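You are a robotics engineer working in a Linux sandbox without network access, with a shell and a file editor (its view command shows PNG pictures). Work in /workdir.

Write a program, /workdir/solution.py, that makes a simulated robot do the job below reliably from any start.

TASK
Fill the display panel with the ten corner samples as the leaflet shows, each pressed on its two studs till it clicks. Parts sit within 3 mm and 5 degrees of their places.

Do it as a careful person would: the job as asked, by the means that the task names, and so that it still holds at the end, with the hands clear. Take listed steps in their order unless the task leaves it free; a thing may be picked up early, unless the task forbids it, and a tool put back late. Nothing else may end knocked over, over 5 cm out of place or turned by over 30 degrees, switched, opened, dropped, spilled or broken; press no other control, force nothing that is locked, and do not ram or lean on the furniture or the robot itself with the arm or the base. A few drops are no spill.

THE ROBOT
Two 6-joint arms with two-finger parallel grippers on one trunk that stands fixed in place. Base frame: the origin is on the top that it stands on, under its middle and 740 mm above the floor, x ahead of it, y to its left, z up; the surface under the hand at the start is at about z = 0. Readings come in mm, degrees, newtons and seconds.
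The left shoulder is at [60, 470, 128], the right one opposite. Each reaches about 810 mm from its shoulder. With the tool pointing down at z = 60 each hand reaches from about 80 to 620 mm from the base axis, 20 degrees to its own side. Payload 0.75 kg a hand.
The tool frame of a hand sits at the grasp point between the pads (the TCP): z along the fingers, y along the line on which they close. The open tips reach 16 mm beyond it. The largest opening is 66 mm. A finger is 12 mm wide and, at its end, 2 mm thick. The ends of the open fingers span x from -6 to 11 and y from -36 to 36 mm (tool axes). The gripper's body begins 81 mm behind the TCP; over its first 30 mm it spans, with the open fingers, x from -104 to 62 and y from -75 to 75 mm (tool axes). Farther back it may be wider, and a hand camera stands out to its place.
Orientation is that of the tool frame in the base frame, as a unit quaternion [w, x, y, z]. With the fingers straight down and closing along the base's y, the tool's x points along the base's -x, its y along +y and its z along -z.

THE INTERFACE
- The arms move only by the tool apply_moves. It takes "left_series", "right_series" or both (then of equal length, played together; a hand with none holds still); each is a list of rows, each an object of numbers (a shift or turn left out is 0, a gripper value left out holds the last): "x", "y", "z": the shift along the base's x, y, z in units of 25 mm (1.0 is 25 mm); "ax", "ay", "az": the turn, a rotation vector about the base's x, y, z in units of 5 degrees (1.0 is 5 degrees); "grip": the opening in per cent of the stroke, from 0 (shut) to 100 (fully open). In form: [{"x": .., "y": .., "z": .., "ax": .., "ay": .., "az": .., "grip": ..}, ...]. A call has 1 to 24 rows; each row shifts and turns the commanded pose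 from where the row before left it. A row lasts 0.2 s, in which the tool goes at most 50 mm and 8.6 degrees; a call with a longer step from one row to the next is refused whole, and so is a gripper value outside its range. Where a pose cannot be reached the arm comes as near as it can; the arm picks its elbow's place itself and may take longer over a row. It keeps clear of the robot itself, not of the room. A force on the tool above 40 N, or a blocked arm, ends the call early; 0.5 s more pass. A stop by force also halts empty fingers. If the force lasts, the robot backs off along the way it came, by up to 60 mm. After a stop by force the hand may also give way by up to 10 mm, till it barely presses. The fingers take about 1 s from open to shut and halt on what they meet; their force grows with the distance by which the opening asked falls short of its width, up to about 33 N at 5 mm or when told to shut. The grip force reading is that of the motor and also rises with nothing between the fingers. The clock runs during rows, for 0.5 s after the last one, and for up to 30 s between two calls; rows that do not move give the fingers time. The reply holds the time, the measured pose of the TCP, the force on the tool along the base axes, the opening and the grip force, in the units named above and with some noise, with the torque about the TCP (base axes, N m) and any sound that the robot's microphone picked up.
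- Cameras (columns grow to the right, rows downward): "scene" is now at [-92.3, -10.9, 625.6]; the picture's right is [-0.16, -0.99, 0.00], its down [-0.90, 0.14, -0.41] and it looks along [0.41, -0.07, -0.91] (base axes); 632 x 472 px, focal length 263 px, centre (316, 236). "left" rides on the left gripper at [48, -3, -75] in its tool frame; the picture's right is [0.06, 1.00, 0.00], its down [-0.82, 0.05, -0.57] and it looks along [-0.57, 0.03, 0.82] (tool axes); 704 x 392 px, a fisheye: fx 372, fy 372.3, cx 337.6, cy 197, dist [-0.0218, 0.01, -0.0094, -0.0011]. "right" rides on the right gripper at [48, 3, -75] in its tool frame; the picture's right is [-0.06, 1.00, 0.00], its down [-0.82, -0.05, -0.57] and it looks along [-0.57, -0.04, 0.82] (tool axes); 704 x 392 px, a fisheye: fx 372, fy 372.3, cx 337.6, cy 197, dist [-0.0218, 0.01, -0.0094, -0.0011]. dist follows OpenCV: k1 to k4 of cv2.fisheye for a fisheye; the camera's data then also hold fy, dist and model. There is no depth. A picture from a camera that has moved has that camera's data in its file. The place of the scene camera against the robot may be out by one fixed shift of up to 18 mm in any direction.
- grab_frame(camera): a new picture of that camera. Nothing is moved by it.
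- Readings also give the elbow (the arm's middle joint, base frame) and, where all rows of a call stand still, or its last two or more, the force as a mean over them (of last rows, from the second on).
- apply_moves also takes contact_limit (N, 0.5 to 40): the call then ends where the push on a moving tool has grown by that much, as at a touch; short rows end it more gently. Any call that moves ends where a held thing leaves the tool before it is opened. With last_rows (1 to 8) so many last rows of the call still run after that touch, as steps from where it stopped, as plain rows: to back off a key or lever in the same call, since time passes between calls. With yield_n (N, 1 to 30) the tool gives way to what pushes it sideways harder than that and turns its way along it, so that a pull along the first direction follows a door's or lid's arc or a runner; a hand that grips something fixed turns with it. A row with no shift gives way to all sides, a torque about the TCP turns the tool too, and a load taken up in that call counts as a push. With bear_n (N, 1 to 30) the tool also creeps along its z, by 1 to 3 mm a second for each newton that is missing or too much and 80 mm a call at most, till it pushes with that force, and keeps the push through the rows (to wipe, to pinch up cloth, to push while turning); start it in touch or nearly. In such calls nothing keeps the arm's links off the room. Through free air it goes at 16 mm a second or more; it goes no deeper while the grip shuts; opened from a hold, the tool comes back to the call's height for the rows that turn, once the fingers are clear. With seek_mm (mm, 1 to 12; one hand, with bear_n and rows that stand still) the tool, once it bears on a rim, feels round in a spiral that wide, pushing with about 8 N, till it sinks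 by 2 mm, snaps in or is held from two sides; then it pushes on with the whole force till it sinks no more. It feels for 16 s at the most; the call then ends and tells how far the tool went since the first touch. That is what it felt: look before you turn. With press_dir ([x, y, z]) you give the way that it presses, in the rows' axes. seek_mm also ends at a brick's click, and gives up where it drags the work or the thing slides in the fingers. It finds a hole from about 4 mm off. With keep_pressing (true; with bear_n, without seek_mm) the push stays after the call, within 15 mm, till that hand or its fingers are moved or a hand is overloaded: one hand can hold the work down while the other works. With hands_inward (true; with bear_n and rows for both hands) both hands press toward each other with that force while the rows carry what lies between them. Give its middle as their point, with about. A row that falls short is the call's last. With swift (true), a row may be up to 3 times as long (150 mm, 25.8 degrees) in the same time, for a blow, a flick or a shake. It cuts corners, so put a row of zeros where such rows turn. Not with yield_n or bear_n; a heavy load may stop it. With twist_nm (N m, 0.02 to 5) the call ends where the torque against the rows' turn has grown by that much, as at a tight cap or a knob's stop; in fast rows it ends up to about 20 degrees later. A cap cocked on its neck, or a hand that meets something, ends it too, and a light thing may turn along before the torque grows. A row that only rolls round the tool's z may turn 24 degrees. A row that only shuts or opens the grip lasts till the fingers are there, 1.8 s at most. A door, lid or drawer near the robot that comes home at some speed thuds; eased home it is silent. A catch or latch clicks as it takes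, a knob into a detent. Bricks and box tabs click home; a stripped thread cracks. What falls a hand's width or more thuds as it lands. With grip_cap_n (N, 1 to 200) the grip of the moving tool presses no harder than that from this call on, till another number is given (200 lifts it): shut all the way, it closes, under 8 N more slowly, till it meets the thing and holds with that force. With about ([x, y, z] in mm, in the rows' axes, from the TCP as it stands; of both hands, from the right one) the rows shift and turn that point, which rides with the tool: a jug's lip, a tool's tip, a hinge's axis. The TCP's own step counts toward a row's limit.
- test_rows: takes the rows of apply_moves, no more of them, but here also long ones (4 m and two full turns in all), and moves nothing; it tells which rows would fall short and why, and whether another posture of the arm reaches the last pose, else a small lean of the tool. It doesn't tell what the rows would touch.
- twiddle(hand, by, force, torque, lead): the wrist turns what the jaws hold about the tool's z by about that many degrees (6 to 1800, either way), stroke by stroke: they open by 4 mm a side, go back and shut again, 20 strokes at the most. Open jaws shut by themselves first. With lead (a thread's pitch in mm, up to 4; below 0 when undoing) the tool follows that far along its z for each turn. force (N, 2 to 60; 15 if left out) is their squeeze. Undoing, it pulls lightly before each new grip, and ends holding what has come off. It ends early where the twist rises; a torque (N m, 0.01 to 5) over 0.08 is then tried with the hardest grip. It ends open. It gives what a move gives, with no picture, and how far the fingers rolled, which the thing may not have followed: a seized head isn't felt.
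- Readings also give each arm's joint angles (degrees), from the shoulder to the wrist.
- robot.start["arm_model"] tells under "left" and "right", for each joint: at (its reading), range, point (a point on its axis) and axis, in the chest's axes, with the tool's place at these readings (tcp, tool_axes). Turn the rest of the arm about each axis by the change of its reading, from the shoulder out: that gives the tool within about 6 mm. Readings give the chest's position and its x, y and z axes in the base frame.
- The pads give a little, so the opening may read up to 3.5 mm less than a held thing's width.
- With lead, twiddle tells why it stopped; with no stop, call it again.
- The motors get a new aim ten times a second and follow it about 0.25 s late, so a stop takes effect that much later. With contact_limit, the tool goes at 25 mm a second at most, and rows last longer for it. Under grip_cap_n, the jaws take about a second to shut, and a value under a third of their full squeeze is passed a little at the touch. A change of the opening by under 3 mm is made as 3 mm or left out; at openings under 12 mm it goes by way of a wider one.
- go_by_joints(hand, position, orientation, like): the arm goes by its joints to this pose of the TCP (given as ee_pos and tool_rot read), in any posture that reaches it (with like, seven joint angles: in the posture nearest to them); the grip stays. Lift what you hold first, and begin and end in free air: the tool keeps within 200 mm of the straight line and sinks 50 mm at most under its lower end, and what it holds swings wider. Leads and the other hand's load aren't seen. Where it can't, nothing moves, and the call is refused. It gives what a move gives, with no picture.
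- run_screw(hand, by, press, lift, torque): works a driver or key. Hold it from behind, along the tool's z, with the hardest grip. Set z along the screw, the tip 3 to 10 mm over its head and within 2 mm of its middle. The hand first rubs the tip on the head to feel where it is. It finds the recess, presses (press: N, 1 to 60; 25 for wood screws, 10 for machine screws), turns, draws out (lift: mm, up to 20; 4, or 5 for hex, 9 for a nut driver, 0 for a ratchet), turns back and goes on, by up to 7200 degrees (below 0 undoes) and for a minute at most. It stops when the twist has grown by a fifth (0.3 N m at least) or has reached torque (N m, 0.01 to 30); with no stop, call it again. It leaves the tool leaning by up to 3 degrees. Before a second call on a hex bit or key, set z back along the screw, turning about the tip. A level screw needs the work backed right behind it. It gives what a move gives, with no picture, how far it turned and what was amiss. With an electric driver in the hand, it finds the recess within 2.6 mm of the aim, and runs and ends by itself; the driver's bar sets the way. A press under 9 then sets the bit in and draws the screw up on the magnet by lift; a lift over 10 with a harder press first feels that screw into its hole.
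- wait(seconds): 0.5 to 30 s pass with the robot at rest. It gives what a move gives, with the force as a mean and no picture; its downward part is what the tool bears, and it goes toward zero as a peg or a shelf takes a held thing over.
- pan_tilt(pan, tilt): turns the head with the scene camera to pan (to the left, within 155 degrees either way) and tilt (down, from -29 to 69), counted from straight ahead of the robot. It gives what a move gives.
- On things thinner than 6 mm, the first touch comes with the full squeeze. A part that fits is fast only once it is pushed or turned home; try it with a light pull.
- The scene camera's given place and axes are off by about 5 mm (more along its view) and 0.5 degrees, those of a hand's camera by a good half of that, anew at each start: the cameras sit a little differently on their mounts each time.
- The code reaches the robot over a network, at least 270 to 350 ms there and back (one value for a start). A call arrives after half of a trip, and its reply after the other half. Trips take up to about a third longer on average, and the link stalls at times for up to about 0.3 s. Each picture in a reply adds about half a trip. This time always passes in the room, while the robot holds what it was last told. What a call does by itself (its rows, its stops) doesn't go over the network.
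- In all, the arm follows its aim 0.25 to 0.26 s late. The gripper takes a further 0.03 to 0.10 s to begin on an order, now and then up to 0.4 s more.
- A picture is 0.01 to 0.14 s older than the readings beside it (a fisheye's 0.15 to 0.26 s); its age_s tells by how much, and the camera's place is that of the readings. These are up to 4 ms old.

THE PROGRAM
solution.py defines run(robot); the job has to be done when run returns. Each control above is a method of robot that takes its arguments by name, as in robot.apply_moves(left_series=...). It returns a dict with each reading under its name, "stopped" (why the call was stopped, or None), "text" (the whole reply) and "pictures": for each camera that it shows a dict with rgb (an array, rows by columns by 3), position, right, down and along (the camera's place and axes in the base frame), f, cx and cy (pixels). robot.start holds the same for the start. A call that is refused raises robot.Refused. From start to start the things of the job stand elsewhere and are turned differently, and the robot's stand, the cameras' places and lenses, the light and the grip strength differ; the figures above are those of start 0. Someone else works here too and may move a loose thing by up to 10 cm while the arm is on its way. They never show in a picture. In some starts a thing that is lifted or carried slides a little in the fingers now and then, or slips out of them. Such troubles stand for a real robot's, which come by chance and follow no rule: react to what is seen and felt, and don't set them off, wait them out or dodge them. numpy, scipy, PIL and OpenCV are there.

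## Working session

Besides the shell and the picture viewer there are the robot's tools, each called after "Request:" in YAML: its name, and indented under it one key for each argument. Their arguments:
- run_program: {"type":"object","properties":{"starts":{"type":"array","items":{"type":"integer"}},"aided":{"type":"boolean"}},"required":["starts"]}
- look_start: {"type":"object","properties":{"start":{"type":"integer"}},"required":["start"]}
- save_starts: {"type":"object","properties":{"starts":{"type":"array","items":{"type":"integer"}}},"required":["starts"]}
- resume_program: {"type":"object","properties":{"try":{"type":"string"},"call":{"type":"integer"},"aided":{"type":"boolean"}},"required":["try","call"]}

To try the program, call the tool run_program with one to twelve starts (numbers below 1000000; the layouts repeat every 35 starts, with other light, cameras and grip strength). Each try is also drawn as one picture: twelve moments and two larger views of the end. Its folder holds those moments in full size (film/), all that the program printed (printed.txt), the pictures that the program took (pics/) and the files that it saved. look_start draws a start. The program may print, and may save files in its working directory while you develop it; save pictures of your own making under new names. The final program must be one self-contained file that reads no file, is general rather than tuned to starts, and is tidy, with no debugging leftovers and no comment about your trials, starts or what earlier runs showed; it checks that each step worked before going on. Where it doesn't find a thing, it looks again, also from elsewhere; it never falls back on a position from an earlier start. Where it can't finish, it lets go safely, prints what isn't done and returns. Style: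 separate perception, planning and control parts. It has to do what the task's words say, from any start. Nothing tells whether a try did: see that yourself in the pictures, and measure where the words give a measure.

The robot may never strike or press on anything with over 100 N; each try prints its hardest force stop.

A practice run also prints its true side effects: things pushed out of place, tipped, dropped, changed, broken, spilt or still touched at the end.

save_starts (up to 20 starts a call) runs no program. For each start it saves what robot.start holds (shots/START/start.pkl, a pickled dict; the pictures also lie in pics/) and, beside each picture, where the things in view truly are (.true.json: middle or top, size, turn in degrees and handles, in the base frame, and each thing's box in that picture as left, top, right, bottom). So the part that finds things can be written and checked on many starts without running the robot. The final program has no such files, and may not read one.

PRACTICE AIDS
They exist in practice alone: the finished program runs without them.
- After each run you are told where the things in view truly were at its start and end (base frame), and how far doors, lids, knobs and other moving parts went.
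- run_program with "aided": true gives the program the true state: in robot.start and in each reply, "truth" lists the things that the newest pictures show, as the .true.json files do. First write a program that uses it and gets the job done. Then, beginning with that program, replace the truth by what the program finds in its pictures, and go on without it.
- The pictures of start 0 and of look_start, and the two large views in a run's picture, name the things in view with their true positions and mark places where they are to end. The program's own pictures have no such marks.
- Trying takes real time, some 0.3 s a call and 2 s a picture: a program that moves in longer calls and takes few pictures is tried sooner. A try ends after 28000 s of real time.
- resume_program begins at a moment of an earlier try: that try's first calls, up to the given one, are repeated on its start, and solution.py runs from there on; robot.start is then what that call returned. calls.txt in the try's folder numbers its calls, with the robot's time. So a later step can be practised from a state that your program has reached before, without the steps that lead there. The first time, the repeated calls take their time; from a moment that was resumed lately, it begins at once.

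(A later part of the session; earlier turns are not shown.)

```bash
cd /workdir && cat src/c_planning.py
```

```text
# ======================================================================
# Planning
# ======================================================================

# The leaflet's steps in their order: sample, row from the far end, column (1 left, -1 right).
LEAFLET = [("blue", 0, -1), ("gold", 0, 1), ("silver", 1, -1), ("black", 1, 1), ("brown", 2, -1),
           ("red", 2, 1), ("pink", 3, -1), ("white", 3, 1), ("orange", 4, -1), ("green", 4, 1)]

STROKE = 66.0
TIP = 16.5
DETOUR = 30.0
TIP_GAP = 5.0
PRESS_OPENING = 2 * STUD_OFFSET - 3
DOWN = pose(turn=(0, 180, 0))


@dataclass
class Sample:
    name: str
    row: int
    column: int
    place: np.ndarray = None
    seated: bool = False
    held: bool = False
    stubborn: bool = False
    setbacks: int = 0
    false_places: list = field(default_factory=list)
    tried_grasps: list = field(default_factory=list)

    @property
    def moulding(self):
        return MOULDINGS[self.name]

    @property
    def taking_opening(self):
        return self.moulding.width + 14

    @property
    def seat(self):
        """Where the sample belongs, in the panel's frame."""
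        return flat_pose(*stud_middle(self.row, self.column), 135) @ pose(-HOLES.mean(0))


class Solids:
    """Boxes with rounded upright edges, to keep clear of."""

    def __init__(self):
        self.backs, self.halves, self.radii = [], [], []

    def add(self, place, low, high, radius=0.0):
        low, high = np.array(low, float), np.array(high, float)
        self.backs.append(invert(place @ pose((low + high) / 2)))
        self.halves.append((high - low) / 2)
        self.radii.append(radius)

    def add_sample(self, moulding, place):
        self.add(place, (0, 0, 0), (LEG, moulding.width, moulding.height))
        self.add(place, (0, 0, 0), (moulding.width, LEG, moulding.height))

    def heights(self, points):
        """The top of the highest solid over each point."""
        backs, halves = np.array(self.backs), np.array(self.halves)
        local = points @ backs[:, :3, :3].transpose(0, 2, 1) + backs[:, None, :3, 3]
        inside = (np.abs(local[..., :2]) <= halves[:, None, :2]).all(2)
        return np.where(inside, points[:, 2] + halves[:, 2:] - local[..., 2], 0).max(0)

    def distances(self, points):
        """From each point to the nearest solid; below zero inside one."""
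        backs = np.array(self.backs)
        out = np.abs(points @ backs[:, :3, :3].transpose(0, 2, 1) + backs[:, None, :3, 3]) - np.array(self.halves)[:, None]
        level = np.linalg.norm(np.maximum(out[..., :2], 0), axis=2) + np.minimum(out[..., :2].max(2), 0)
        level -= np.array(self.radii)[:, None]
        up = out[..., 2]
        return (np.hypot(np.maximum(level, 0), np.maximum(up, 0)) + np.minimum(np.maximum(level, up), 0)).min(0)


def hand_spheres(opening):
    """The hand as spheres (x, y, z, radius) in the tool's frame; the radii include a safe gap."""
    spheres = []
    for side, behind in product((1, -1), (0, 5, 10, 16, 24, 34, 46, 60, 76)):
        thickness = 2 + 0.4 * behind
        for x, y in product((-6, 0, 6 + min(behind / 6, 5)), (0, thickness)):
            spheres.append((x, side * (opening / 2 + y), TIP - behind, 1.5 + behind / 12))
    spheres += [(x, y, z, 12) for x, y, z in grid((-25, 25), span(75, 25), (-85, -120))]
    spheres += [(x, y, z, 12) for x, y, z in grid((-100, -75, 58), (-20, 20), (-85, -120))]
    return np.array(spheres)


def laden_spheres(moulding, hold):
    """The hand and the sample in it."""
    leg = grid(np.linspace(0, LEG, 7), (0, moulding.width), (0, moulding.height))
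    points = transform(invert(hold), np.r_[leg, leg[:, [1, 0, 2]]])
    return np.r_[hand_spheres(moulding.width), np.c_[points, np.full(len(points), 3)]]


def legs_seen_from(eye, place):
    """Points along a sample's legs, carried along the line of sight to where they would be on the board."""
    leg = grid(np.arange(10, LEG, 8), [10], [9])
    sights = transform(place, np.r_[leg, leg[:, [1, 0, 2]]]) - eye
    return (eye + sights * (BOARD_TOP + 9 - eye[2]) / sights[:, 2:])[:, :2]


@dataclass
class Grasp:
    """Which arm holds a sample, and the tool's pose in the sample's frame."""
    side: str
    hold: np.ndarray
    cost: float


def holds(moulding):
    """Ways to pinch a leg across its width: the tool's pose in the sample's frame, and a cost.

    A flipped hand has its camera over the leg's end, where it sees less of the other leg.
    """
    ways = [(0, lean) for lean in (0, 10, 20, 28)] + [(14, 0), (14, 15), (0, -12)]
    for leg, flipped, (out, lean) in product((0, 1), (False, True), ways):
        along = out + (42 if flipped else moulding.width + 15)
        tips = np.array([along, moulding.width / 2, TIP_GAP + 6 * np.sin(np.radians(abs(lean)))])
        upright = flat_pose(*(tips[[1, 0, 2]] if leg else tips), 90 * leg)
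        hold = upright @ pose(turn=(0, lean, 0)) @ pose(turn=(0, 0, 180 * flipped)) @ DOWN @ pose((0, 0, -TIP))
        yield hold, 2.0 * flipped + (lean / 14) ** 2 + out / 3 + 2.0 * (lean < 0)


class Planner:
    """Chooses grasps and routes, in true poses, that the arms reach and that touch nothing."""

    CARRY = 14.0

    def __init__(self, calibration, samples):
        self.calibration, self.samples = calibration, samples
        self.board = None

    def room(self):
        """The zones round the board where things stand, and the robot's own feet."""
        solids, board = Solids(), self.board
        (x, y), far = BOARD_HALF, 900
        solids.add(board, (-far, -far, -50), (far, -y - 158, far))
        solids.add(board, (-55, y + 15, -50), (far, far, 81))
        solids.add(board, (-30, y + 40, -50), (far, far, 105))
        solids.add(board @ pose((x + 17, 0, 0), (0, 25, 0)), (0, -255, -50), (100, 305, 300))
        solids.add(np.eye(4), (0, 0, 0), (0, 0, far), 45)
        for linkage in self.calibration.linkages.values():
            foot = pose((*linkage.shoulder[:2], 0))
            solids.add(foot, (-60, -60, 0), (52, 60, 20), 55)
            solids.add(foot, (0, 0, 0), (0, 0, 140), 72)
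        return solids

    def solids(self, without=None, loose=True, with_room=True):
        """The table, the board, the panel, the seated samples and the loose ones."""
        solids, panel = self.room() if with_room else Solids(), self.calibration.panel()
        solids.add(np.eye(4), (-900, -900, -50), (900, 900, 0))
        solids.add(self.board, (*-BOARD_HALF, -50), (*BOARD_HALF, 0))
        solids.add(panel, (*-PANEL_HALF, -50), (*PANEL_HALF, 0))
        for sample in self.samples:
            lying = loose and not sample.held and sample.place is not None
            if sample is not without and (sample.seated or lying):
                solids.add_sample(sample.moulding, panel @ sample.seat if sample.seated else sample.place)
        return solids

    def rests(self, sample, place, loose=True):
        """The ways in which a sample may rest on what is under it, at about this place."""
        moulding, ground, found = sample.moulding, self.solids(sample, loose, with_room=False), []
        level = flat_pose(*transform(place, moulding.middle)[:2], 0, yaw_of(place))
        sole = moulding.sole() - moulding.middle * (1, 1, 0)
        for shift in ((0, 0, 0), (8, 0, 0), (-8, 0, 0), (0, 8, 0), (0, -8, 0)):
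            heights = ground.heights(transform(level, sole + shift))
            plane = linprog((0, 0, 1), -np.c_[sole[:, :2], np.ones(len(sole))], -heights, bounds=(None, None)).x
            if all(np.abs((plane - other) * (20, 20, 1)).max() > 1.5 for other in found):
                found.append(plane)
        return [level @ pose((0, 0, z), np.degrees(np.arctan([along_y, -along_x, 0]))) @ pose(-moulding.middle * (1, 1, 0))
                for along_x, along_y, z in found]

    def is_above_ground(self, sample, place):
        """Whether a place is clear of the inside of what is known to be there: board, panel and seated samples."""
        sole = transform(place, sample.moulding.sole())
        return np.percentile(sole[:, 2] - self.solids(loose=False, with_room=False).heights(sole), 10) > -6

    def come_to_rest(self, sample, sighted, eye):
        """How a sample rests that an eye has sighted as if it lay at the board's level."""
        ground, sight = self.solids(loose=False, with_room=False), eye - transform(sighted, sample.moulding.middle)
        for height in (32, 24, 16, 8, 0, -BOARD_TOP):
            place = shifted(sighted, sight * height / sight[2])
            if np.percentile(ground.heights(transform(place, sample.moulding.sole())), 70) > place[2, 3] - 4:
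                break
        return self.rests(sample, place, loose=False)[0]

    def assign(self, sightings, eye):
        """Give each loose sample its surest sighting.

        One counts for more near the sample's last place, and for less where it was looked for in vain
        or where it covers another sample.
        """
        def worth(option):
            merit, _, _, legs = option
            return merit - 0.35 * (np.linalg.norm(legs[:, None] - taken, axis=2).min(1, initial=99) < 12).mean()

        def distance(legs, place):
            return np.linalg.norm(legs - legs_seen_from(eye, place), axis=1).mean()

        loose = {sample.name: sample for sample in self.samples if not sample.seated}
        seats = [self.calibration.panel() @ sample.seat for sample in self.samples if sample.seated]
        taken, options = np.reshape([legs_seen_from(eye, seat) for seat in seats], (-1, 2)), []
        for merit, name, place in sightings:
            sample, legs = loose[name], legs_seen_from(eye, place)
            if sample.place is not None:
                merit += 0.15 * np.exp(-(distance(legs, sample.place) / 140) ** 2)
            merit -= 0.2 * sum(distance(legs, other) < 15 for other in sample.false_places)
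            options.append((merit, sample, place, legs))
        for sample in loose.values():
            sample.place = None
        while options and worth(best := max(options, key=worth)) > 0.2:
            _, sample, place, legs = best
            sample.place, taken = self.come_to_rest(sample, place, eye), np.r_[taken, legs]
            options = [option for option in options if option[1] is not sample]

    def clearance(self, solids, side, tool, spheres):
        """The least gap that the arm and these spheres, which ride with the tool, leave.

        It is counted in mm at the fingertips, and in coarser units farther back, where the safe gap is wider.
        """
        linkage = self.calibration.linkages[side]
        joints = linkage.joints(tool)
        _, points, _ = linkage.chain(joints)
        corner = transform(pose(linkage.shoulder, (0, 0, joints[0])) @ pose(turn=(0, joints[1], 0)), (0, 0, 300))
        centres = np.vstack([transform(tool, spheres[:, :3]), corner, points[2], points[4]])
        radii = np.r_[spheres[:, 3], 58, 58, 58]
        return ((solids.distances(centres) - radii) / np.clip(radii / 3, 1, 4)).min()

    def margin(self, side, *tools):
        linkage = self.calibration.linkages[side]
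        return min(linkage.margin(self.calibration.read_joints(side, tool)) for tool in tools)

    def carry_height(self):
        """How high a carried sample's underside goes."""
        tops = [sample.moulding.height for sample in self.samples if sample.seated]
        return PANEL_TOP + max(tops, default=STUD_HEIGHT) + self.CARRY

    @staticmethod
    def viewpoint(tool):
        """Where the hand's camera sees the sample that the tool is to take."""
        return raised(tool @ pose((15, 0, 0)), 50)

    def viewing_opening(self, sample, side, tool):
        """The fingers open wide to clear the camera's view, unless it is tight there."""
        roomy = self.clearance(self.solids(), side, self.viewpoint(tool), hand_spheres(STROKE)) > 3
        return STROKE if roomy else sample.taking_opening

    def stand_cost(self, solids, side, tool, opening, *also):
        """How tight it is to stand at a pose and above it; infinite where it can't be done."""
        margin = self.margin(side, tool, *also)
        if margin < 3:
            return np.inf
        gap = min(self.clearance(solids, side, where, hand_spheres(opening)) for where in (tool, *also))
        return np.inf if gap < -1.5 else 3 * max(0, 1 - margin / 14) ** 2 + 2 * max(0, 1 - gap / 2)

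    def taking_cost(self, solids, sample, side, tool):
        return self.stand_cost(solids, side, tool, sample.taking_opening, raised(tool, 25), self.viewpoint(tool))

    def leaving_cost(self, solids, sample, side, tool):
        return self.stand_cost(solids, side, tool, sample.moulding.width + 5, raised(tool, 36))

    def grasps(self, sample, place):
        """The grasps that take a sample at a place, best first. One that can't seat it counts as a detour."""
        solids, seat, found = self.solids(sample), self.calibration.panel() @ sample.seat, []
        for side, (hold, cost) in product(self.calibration.linkages, holds(sample.moulding)):
            cost += self.taking_cost(solids, sample, side, place @ hold)
            cost += 4 * sum(tried.side == side and apart(tried.hold, hold) < 15 for tried in sample.tried_grasps)
            if np.isfinite(cost):
                found.append(Grasp(side, hold, cost + min(self.leaving_cost(solids, sample, side, seat @ hold), DETOUR)))
        return sorted(found, key=lambda grasp: grasp.cost)

    def can_seat(self, sample, side, hold):
        seat = raised(self.calibration.panel() @ sample.seat, 3)
        return np.isfinite(self.leaving_cost(self.solids(sample), sample, side, seat @ hold))

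    def pressing_pose(self, sample, rolls):
        """The arm and pose with which a fingertip rests on the sample over each stud. Rolls: each arm's last joint."""
        middle = self.calibration.panel() @ pose(stud_middle(sample.row, sample.column) + (2, 0, sample.moulding.height))
        solids, found = self.solids(sample), []
        for side, yaw in product(rolls, (0, 180)):
            tool = middle @ flat_pose(0, 0, 0, yaw) @ DOWN @ pose((-3, 0, -TIP))
            roll = abs(self.calibration.read_joints(side, tool)[5] - rolls[side])
            reach = np.linalg.norm(tool[:3, 3] - self.calibration.linkages[side].shoulder)
            found.append((self.stand_cost(solids, side, raised(tool, 8), PRESS_OPENING) + roll / 180 + reach / 40, side, tool))
        return min(found, key=lambda option: option[0])[1:]

    def spare_place(self, sample, side, hold):
        """A free place on the board where a held sample can be put down and then be taken to its seat.

        Failing that, the place from which it was taken.
        """
        solids, moulding, places = self.solids(sample), sample.moulding, []
        for x, y, yaw in grid(span(105, 35), np.r_[220:400:35, -220:-400:-35], span(165, 15)):
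            place = self.board @ flat_pose(x, y, 0, 135 + yaw) @ pose(-moulding.middle * (1, 1, 0))
            places.append((abs(yaw) / 3 + abs(y) / 10 + abs(x) / 10 + 30 * (y * sample.column < 0), place))
        for _, place in sorted(places, key=lambda pair: pair[0]):
            rim = transform(place, moulding.sole()[::7])
            if solids.heights(rim).min() < BOARD_TOP - 1 or solids.distances(rim + (0, 0, 16)).min() < 15.5:
                continue
            if self.leaving_cost(solids, sample, side, raised(place, 3) @ hold) < 3:
                if any(grasp.cost < 6 for grasp in self.grasps(sample, place)):
                    return place
        return self.rests(sample, sample.place)[0]

    def route(self, side, start, goal, spheres, least_height):
        """Poses that lead from start to goal: up, across, if need be by way of the open board, and down."""
        linkage, solids = self.calibration.linkages[side], self.solids()
        hub = transform(self.board, (-20, 220 * np.sign(linkage.shoulder[1]), 0))
        best, widest = None, -np.inf
        for extra, share in product((0, 30, 70), (None, 0.5, 0.0, 1.0)):
            ends = [raised(end, max(0, least_height + extra - end[2, 3])) for end in (start, goal)]
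            stops = list(ends)
            if share is not None:
                first, last = (self.calibration.read_joints(side, end) for end in ends)
                stops.insert(1, self.over_hub(side, first + share * (last - first), (*hub[:2], least_height + extra)))
            gap = min(self.leg_clearance(solids, side, a, b, spheres) for a, b in zip(stops, stops[1:]))
            if gap > widest + 0.5 or best is None:
                best, widest = stops, gap
            if gap > 2:
                break
        return best + [goal]

    def over_hub(self, side, joints, position):
        """An upright tool at a position, with its roll joint as in this posture."""
        linkage = self.calibration.linkages[side]
        upright = linkage.joints(frame(DOWN[:3, :3], position))
        return self.calibration.true_tool(side, linkage.tool(np.r_[upright[:5], joints[5]]))

    def leg_clearance(self, solids, side, start, goal, spheres):
        linkage = self.calibration.linkages[side]
        first, last = (self.calibration.read_joints(side, end) for end in (start, goal))
        gap = np.inf
        for read in linkage.between(first, last, 12, 30):
            if linkage.margin(linkage.joints(read)) < -4:
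                return -99
            gap = min(gap, self.clearance(solids, side, self.calibration.true_tool(side, read), spheres))
        return gap
```

```bash
cd /workdir && cat src/d_control.py; cat dev/drop.py dev/harness.py dev/build.py
```

```text
# ======================================================================
# Control
# ======================================================================

class Setback(Exception):
    """A step did not work out."""


class Link:
    """Passes calls to the robot, hands the readings to both arms and listens.

    A sample snaps as it clicks home, and pops if it comes loose again.
    """

    def __init__(self, robot):
        self.robot, self.snaps, self.pops = robot, 0, 0
        self.arms = {side: Arm(self, side, robot.start) for side in ("left", "right")}

    def call(self, name, **arguments):
        try:
            reply = getattr(self.robot, name)(**arguments)
        except self.robot.Refused as refusal:
            raise Setback(f"{name} was refused: {refusal}") from None
        heard = str(reply.get("heard", ""))
        self.snaps += heard.count("snap")
        self.pops += heard.count("pop")
        if "t" in reply:
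            for arm in self.arms.values():
                arm.absorb(reply)
        return reply

    def picture(self, camera):
        return Picture(self.call("grab_frame", camera=camera)["pictures"][camera])


class Arm:
    """Moves one arm in read poses, making up for the sag and friction of its joints."""

    ROW_SHIFT, ROW_TURN, ROWS = 45.0, 8.2, 24
    FRICTION = np.array([0.15, 0.55, 0.30, 0.25, 0.22, 0.25])
    NEAR = np.array([0.04, 0.08, 0.08, 0.10, 0.10, 0.15])
    SAG = np.array([0.0, -0.8, -1.2, 0.0, 0.0, 0.0])
    GIVE = np.array([0.13, 0.13, 0.13, 0.5, 0.5, 0.5])

    def __init__(self, link, side, start):
        self.link, self.side = link, side
        self.linkage = Linkage(start["arm_model"][side], np.array(start["chest position"]))
        self.bias = np.zeros(6)
        self.absorb(start)
        self.lose_step()

    def absorb(self, reply):
        """Keep this arm's readings from a reply."""
        w, x, y, z = reply[self.side + "_tool_rot"]
        self.read = frame(Rotation.from_quat([x, y, z, w]).as_matrix(), reply[self.side + "_ee_pos"])
        self.joints = self.linkage.joints(self.read)
        self.force = np.array(reply.get(self.side + "_mean force", reply[self.side + "_contact_force"]))
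        self.width = reply[self.side + "_width"]
        self.stopped = reply["stopped"]
        if not self.stopped and self.side + " hand out of reach" in reply["text"]:
            self.stopped = "the pose is out of reach"
        if self.stopped:
            self.lose_step()

    def lose_step(self):
        """The robot's commanded pose is no longer known exactly."""
        self.command, self.in_step = self.resting(), False

    def resting(self):
        """The command that just holds the arm where it is."""
        return self.linkage.tool(self.joints + self.sag(self.joints))

    def sag(self, joints):
        return self.SAG * self.linkage.loads(joints) + self.bias

    @staticmethod
    def row(start, goal, count):
        """One of so many equal rows from start to goal."""
        values = np.r_[(goal - start)[:3, 3] / 25, step_of(goal @ invert(start))[3:] / 5] / count
        return dict(zip(("x", "y", "z", "ax", "ay", "az"), values.tolist()))

    def rows(self, start, goal, pace):
        shift, turn = np.linalg.norm((goal - start)[:3, 3]), np.linalg.norm(step_of(goal @ invert(start))[3:])
        count = int(max(1, np.ceil(shift / pace), np.ceil(turn / self.ROW_TURN)))
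        return [self.row(start, goal, count) for _ in range(count)]

    def send(self, commands=(), opening=None, rest=0, pace=ROW_SHIFT, **options):
        """Lead the command through these poses; False if the robot stopped on the way."""
        self.resync()
        rows = []
        for goal in commands:
            rows += self.rows(self.command, goal, pace)
            self.command = goal
        rows += [{} for _ in range(rest)]
        if opening is not None:
            rows = rows or [{}]
            rows[0]["grip"] = float(np.clip(100 * opening / STROKE, 0, 100))
        for first in range(0, len(rows), self.ROWS):
            self.link.call("apply_moves", **{self.side + "_series": rows[first:first + self.ROWS]}, **options)
            if self.stopped:
                break
        if "bear_n" in options:
            self.lose_step()
        return not self.stopped

    def resync(self):
        """Where the robot's commanded pose isn't known, set it to one that keeps the arm where it is."""
        if self.in_step:
            return
        self.bias = np.zeros(6)
        goal = self.resting()
        x, y, z, w = Rotation.from_matrix(goal[:3, :3]).as_quat().tolist()
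        like = np.insert(self.joints * self.linkage.signs, 2, 0).tolist()
        with suppress(Setback):
            self.link.call("go_by_joints", hand=self.side, position=goal[:3, 3].tolist(), orientation=[w, x, y, z], like=like)
            self.command, self.in_step = goal, not self.stopped

    def aim(self, joints, start):
        """The command that brings the joints from start to these angles."""
        way = np.clip((joints - start) / self.NEAR / 3, -1, 1)
        return joints + self.sag(joints) + self.FRICTION * way

    def learn(self, before):
        """After a free move, see how far the joints rest from their commands."""
        lag = self.linkage.joints(self.command) - self.joints - self.sag(self.joints)
        moved = self.joints - before
        friction = np.where(np.abs(moved) > 3 * self.NEAR, self.FRICTION * np.sign(moved),
                            np.clip(lag, -self.FRICTION, self.FRICTION))
        self.bias = np.clip(self.bias + 0.6 * (lag - friction), -1.2, 1.2)

    def travel(self, goals, opening=None, rest=1, **options):
        """Go through read poses in straight lines, turning the way that the joints allow."""
        self.resync()
        commands, start, first = [], self.joints, self.linkage.joints(self.command)
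        self.bias *= np.exp(-np.abs(self.linkage.joints(goals[-1]) - start).max() / 60)
        for goal in goals:
            before, joints = start, self.linkage.joints(goal)
            last = self.aim(joints, start)
            commands += self.linkage.between(first, last, 24, 135)
            start, first = joints, last
        arrived = self.send(commands, opening, rest, **options)
        if arrived:
            self.learn(before)
        return arrived

    def settle(self, goal, across, up, tries, **options):
        """Correct until the read pose is this near to the goal."""
        for _ in range(tries):
            shift = (goal - self.read)[:3, 3]
            turn = np.linalg.norm(step_of(goal @ invert(self.read))[3:])
            if np.hypot(*shift[:2]) < across and abs(shift[2]) < up and turn < 0.8:
                break
            if not self.travel([goal], **options):
                return False
        return True

    def reaches(self, goals):
        """Whether the robot can follow these read poses, without moving it."""
        rows, last = [], self.command
        for goal in goals:
            joints = self.linkage.joints(goal)
            for between in self.linkage.between(self.linkage.joints(last), joints + self.sag(joints), 45, 300):
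                rows, last = rows + [self.row(last, between, 1)], between
        try:
            return "fall short" not in self.link.call("test_rows", **{self.side + "_series": rows})["text"]
        except Setback:
            return True

    def pushing(self, joints, force):
        """The command with which the arm, held at these angles, exerts this force."""
        torques = self.linkage.torques(joints, force)
        return self.linkage.tool(joints + self.sag(joints) + self.GIVE * torques
                                 + self.FRICTION * np.clip(torques, -1, 1))


class Hand:
    """An arm and its camera, moved in true poses. A move that is stopped raises a Setback."""

    TOUCH = 16

    def __init__(self, arm, planner):
        self.arm, self.side, self.planner, self.calibration = arm, arm.side, planner, planner.calibration
        self.outward = np.sign(arm.linkage.shoulder[1])
        self.sample = self.in_view = self.white = None
        self.parked = False

    @property
    def hold(self):
        """The tool's pose in the frame of the held sample, which is in_view in the camera's frame."""
        return invert(self.calibration.mount(self.side) @ self.in_view)

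    @property
    def tool(self):
        return self.calibration.true_tool(self.side, self.arm.read)

    def read(self, tool):
        return self.calibration.read_tool(self.side, tool)

    def check(self, arrived):
        self.parked = False
        if not arrived:
            raise Setback(f"the {self.side} hand was stopped: {self.arm.stopped}")

    def look(self):
        picture = self.arm.link.picture(self.side)
        picture.cover_fingers(self.calibration.mount(self.side), self.arm.width + 0.8 * bool(self.sample))
        return picture

    def route(self, goal, height):
        spheres = laden_spheres(self.sample.moulding, self.hold) if self.sample else hand_spheres(STROKE)
        return [self.read(stop) for stop in self.planner.route(self.side, self.tool, goal, spheres, height)]

    def go(self, goal, height=95.0, opening=None):
        """Travel to a pose, crossing at this height or above."""
        self.check(self.arm.travel(self.route(goal, height), opening, rest=2))

    def move(self, goal, **options):
        self.check(self.arm.travel([self.read(goal)], **options))

    def settle(self, goal, across, up, tries, **options):
        self.check(self.arm.settle(self.read(goal), across, up, tries, **options))

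    def reach_down(self, goal):
        """Lower the open fingers on either side of a sample's leg, stopping at a touch."""
        self.move(goal, pace=10, contact_limit=self.TOUCH)
        if self.tool[2, 3] - goal[2, 3] < 7:
            self.settle(goal, 2.5, 2, 3, contact_limit=self.TOUCH)
        if (np.abs(step_of(invert(goal) @ self.tool)[:3]) > (7, 5.5, 5)).any():
            raise Setback("the fingers don't get down beside it")

    def seek(self):
        """Let the robot feel for the studs."""
        self.arm.send(rest=6, bear_n=12, seek_mm=3, press_dir=[0, 0, -1])

    def push(self, goal, force, pace=8.0):
        """Lean downward with this force on what holds the tool up at this pose."""
        joints = self.calibration.read_joints(self.side, goal)
        self.check(self.arm.send([self.arm.pushing(joints, (0, 0, -force))], rest=1, pace=pace))

    def lower_onto(self, goal):
        """Come down gently till the tool bears on what holds it up at about this pose."""
        for force in (6, 12, 18):
            self.push(goal, force, pace=4)
            if self.arm.force[2] > 5:
                break

    def press(self, goal, most, give=np.inf):
        """Press harder and harder, till it clicks, the push is this hard, or the tool has sunk this far."""
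        snaps, height = self.arm.link.snaps, self.arm.read[2, 3]
        for force in range(18, 70, 6):
            self.push(goal, force)
            if self.arm.link.snaps > snaps or self.arm.force[2] > most or height - self.arm.read[2, 3] > give:
                break

    def ease_off(self):
        self.arm.send([self.arm.resting()], rest=1, pace=15)

    def grip(self, sample):
        """Shut the fingers on a sample at its place."""
        self.check(self.arm.send(opening=0))
        if not sample.moulding.width - 3.5 < self.arm.width < sample.moulding.width + 1.5:
            raise Setback("the fingers missed it")
        self.sample, sample.held = sample, True
        self.in_view = invert(self.tool @ self.calibration.mount(self.side)) @ sample.place

    def forget_sample(self):
        """The sample has left the fingers, and lies somewhere below them."""
        if self.sample:
            self.sample.place = self.planner.rests(self.sample, self.tool @ invert(self.hold))[0]
            self.sample.held, self.sample = False, None

    def rise(self, height, opening=None):
        """Go straight up, out of any contact."""
        arm, top = self.arm, self.arm.read[2, 3] + height
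        self.parked = False
        for _ in range(3):
            arm.travel([raised(arm.read, top - arm.read[2, 3])], opening, pace=20)
            if arm.read[2, 3] > top - 10:
                break

    def release(self, wider=0):
        """Let go and rise, opening no wider than close neighbours allow."""
        opening = self.arm.width + 6 + wider
        self.ease_off()
        self.arm.send(opening=opening)
        self.forget_sample()
        self.rise(40, opening=opening + 4)

    def park(self):
        """Get out of the way of the other arm and of the head's camera; a held sample stays low."""
        if self.parked:
            return
        if self.sample:
            height = self.planner.carry_height() + self.hold[2, 3]
            self.go(frame(self.tool[:3, :3], transform(self.planner.board, (0, 280 * self.outward, height))), height)
        else:
            self.go(shifted(DOWN, (300, 400 * self.outward, 230)), opening=STROKE)
        self.parked = True
# practice only: lets samples go in mid-carry, to exercise the recovery
_carry=Job.carry
_dropped=set()
def carry_drop(j,hand,place):
    s=hand.sample; rng=np.random.default_rng([int(abs(R.start['left_ee_pos'][0]*1000+R.start['right_ee_pos'][2]*10)),len(s.name),s.row])
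    if s.name in _dropped or rng.random()>DROP_SHARE or apart(place,j.seat_of(s))>5: return _carry(j,hand,place)
    _dropped.add(s.name)
    over=raised(place,j.planner.carry_height()-place[2,3])@hand.hold; arm=hand.arm
    keep=arm.send; left=rng.uniform(*DROP_LEFT)
    def send(commands=(),opening=None,rest=0,pace=45,**o):
        arm.send=keep; rows=[]; P=[]
        for g in commands:
            new=arm.rows(arm.command,g,pace); P+=[arm.command[:3,3]+(g-arm.command)[:3,3]*(k+1)/len(new) for k in range(len(new))]; rows+=new; arm.command=g
        d=np.linalg.norm((np.array(P)-P[-1])[:,:2],axis=1); k=int(np.argmax(d<=left+45))
        rows[k]['grip']=55.; rows=rows[:k+2]
        for f in range(0,len(rows),24): j.link.call('apply_moves',**{hand.side+'_series':rows[f:f+24]})
        j.link.call('apply_moves',**{hand.side+'_series':[{'grip':0}]}); arm.lose_step()
        R.say('  DROPPED',s.name,round(left),brief(s.name),'w',arm.width); arm.stopped='let go'; return False
    arm.send=send
    _carry(j,hand,place)
Job.carry=carry_drop
DROP_SHARE,DROP_LEFT=0.55,(10,130)
import pickle, time, traceback
np.set_printoptions(precision=1,suppress=True,linewidth=220)
class Spy:
    def __init__(s,robot):
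        s.robot=robot; s.start=robot.start; s.Refused=robot.Refused; s.log=[('start',{},robot.start)]; s.last=robot.start; s.out=open('trace.txt','w',buffering=1); s.job=None; s.t0=time.time()
    def __getattr__(s,n):
        f=getattr(s.robot,n)
        def g(**k):
            if s.job: s.note(snap=snapshot(s.job))
            r=f(**k); s.log.append((n,dict(k),r))
            if 'left_ee_pos' in r: s.last=r
            if r.get('stopped') or r.get('heard') or 'short' in r['text']: s.say('   !',n,(r.get('stopped') or '')[:110],r.get('heard') or '',[v for k,v in r.items() if 'short' in k or 'reach' in k] or '')
            return r
        return g
    def say(s,*a): print(f"{len(s.log)-1:3} {s.last['t']:5.0f}",*a,file=s.out)
    def truth(s,n):
        for t in s.log[-1][2].get('truth',[]):
            if t['name'].startswith(n): return t
    def note(s,**k): s.log[-1][1].update(k)
def brief(n):
    t=R.truth(n); return t and (t['centre'],t['yaw'],t['tilt'],t['foot_top_z'])
def wrap(cls,name,after):
    f=getattr(cls,name)
    def g(*a,**k):
        try: r=f(*a,**k)
        except Setback as e:
            if not hasattr(e,'told'): R.say('SETBACK in',name,str(e)[:150]); e.told=1
            raise
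        except Exception as e:
            if not hasattr(e,'told'): R.say('EXC',traceback.format_exc()); e.told=1
            raise
        after(r,*a,**k); return r
    setattr(cls,name,g)
def mid(s): return np.r_[transform(s.place,s.moulding.middle),yaw_of(s.place),tilt_of(s.place)] if s.place is not None else None
def on_obs(r,c,side,p,seated=(),*a):
    R.note(camera=c.camera(side,p),panel=c.panel(),panel_fit=r and r.placed,seated=[(next(n for n,m in MOULDINGS.items() if m is a),b) for a,b in seated]); R.obs=r and (r.count,round(float(r.support),2))
    if not r or r.support<.65 or R.job.planner.board is None or not any(s.place is not None for s in R.job.samples): R.say('  panel',side,R.obs,c.state[48:],c.state[c.BLOCK[side]][18:21],brief('display') and brief('display')[:2])
def on_lying(r,v,camera,guess,*a):
    n=next(n for n,m in MOULDINGS.items() if m is v.moulding); R.note(kind='lying',name=n,camera=camera,guess=guess,placed=v.fit.placed,clear=v.picture.clear>0)
    q=camera@v.fit.placed
    if r is None or v.fit.support<.72 or a[0]>10: R.say('  lying',n,r is not None,round(v.fit.support,2),v.fit.count,'moved',step_of(pose(-v.moulding.middle)@invert(guess)@q@pose(v.moulding.middle)),'z,tilt',np.r_[transform(q,v.moulding.middle)[2]-v.moulding.height/2,tilt_of(q)],brief(n))
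def on_held(r,v,mount,hold):
    n=next(n for n,m in MOULDINGS.items() if m is v.moulding); R.note(kind='held',name=n,mount=mount,hold=hold,placed=v.fit.placed,clear=v.picture.clear>0)
    d=step_of(mount@v.fit.placed@hold)
    if r is None or v.fit.support<.7 or np.abs(d).max()>2: R.say('  held',r is not None,round(v.fit.support,2),v.fit.count,'slid',d)
wrap(Calibration,'observe',on_obs); wrap(SampleView,'lying',on_lying); wrap(SampleView,'held',on_held)
wrap(SampleView,'has_own_colour',lambda r,*a:r or R.say('  wrong colour'))
wrap(Job,'choose_grasp',lambda r,j,s:R.say('==',s.name,r[0].side,'at',mid(s),'hold',r[1][:3,3],'lean',round(180-tilt_of(r[1])),'flipped',bool(r[1][:2,0].sum()>0)))
wrap(Job,'survey',lambda r,j,s:(R.note(kind='survey',head_error=j.head_error,board=j.planner.board,panel=j.calibration.panel()),R.say('survey',[x.name for x in j.samples if not x.seated and x.place is None],j.calibration.state[48:])))
wrap(Job,'sight_holes',lambda r,j,h:R.say('  holes',r.ravel(),R.obs,'F',h.arm.force))
wrap(Hand,'press',lambda r,h,*a,**k:R.say('  press',h.side,'in grip' if h.sample else 'tips',R.job.clicked(),h.arm.force,'w',h.arm.width))
wrap(Job,'sits_on_studs',lambda r,*a:r or R.say('  not on studs'))
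wrap(Job,'take',lambda r,j,s:j.holder() and R.say('  took gap',transform(j.holder().hold,(0,0,TIP)),'w',j.holder().arm.width))
wrap(Job,'mount',lambda r,j,s:R.say('  done',s.name,j.calibration.state[48:],brief(s.name),brief('display'),'real',round(time.time()-R.t0)))
for _n in ('prepare','recover','withdraw'): wrap(Job,_n,lambda *a:0)
wrap(Hand,'seek',lambda r,h:R.say('  seek F',h.arm.force,h.arm.in_step))
wrap(Job,'put_down',lambda r,j,h:R.say('  put down'))
plain_run=run
def run(robot):
    global R
    R=Spy(robot)
    try: plain_run(R)
    except Exception: R.say(traceback.format_exc()); raise
    finally: R.say('snaps',R.job.link.snaps,'pops',R.job.link.pops); R.say('end real',round(time.time()-R.t0)); pickle.dump(R.log,open('log.pkl','wb'))
def snapshot(j):
    c=j.calibration
    return dict(state=c.state.copy(),cov=c.covariance.copy(),last=dict(c.last_joints),board=j.planner.board,head_error=j.head_error,
        samples=[(s.place,s.seated) for s in j.samples],hands={k:(h.sample and h.sample.name,h.in_view,h.white,h.arm.command,h.arm.in_step,h.arm.bias.copy(),h.parked) for k,h in j.hands.items()})
_init=Job.__init__
def _i(j,robot):
    _init(j,robot); R.job=j
Job.__init__=_i
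"""python dev/build.py [dev]: join the parts into solution.py (with 'dev': plus the logging harness)."""
import sys
ORDER=['a_geometry','b_picture','b_sample','b_panel','b_survey','c_planning','d_control','e_job']
s=''.join(open(f'/workdir/src/{n}.py').read() for n in ORDER)
if sys.argv[1:]: s+='\n\n'+open('/workdir/dev/harness.py').read()+''.join('\n'+open(f).read() for f in sys.argv[2:])
open('/workdir/solution.py','w').write(s); compile(s,'solution.py','exec'); print(len(s.splitlines()),'lines')
```

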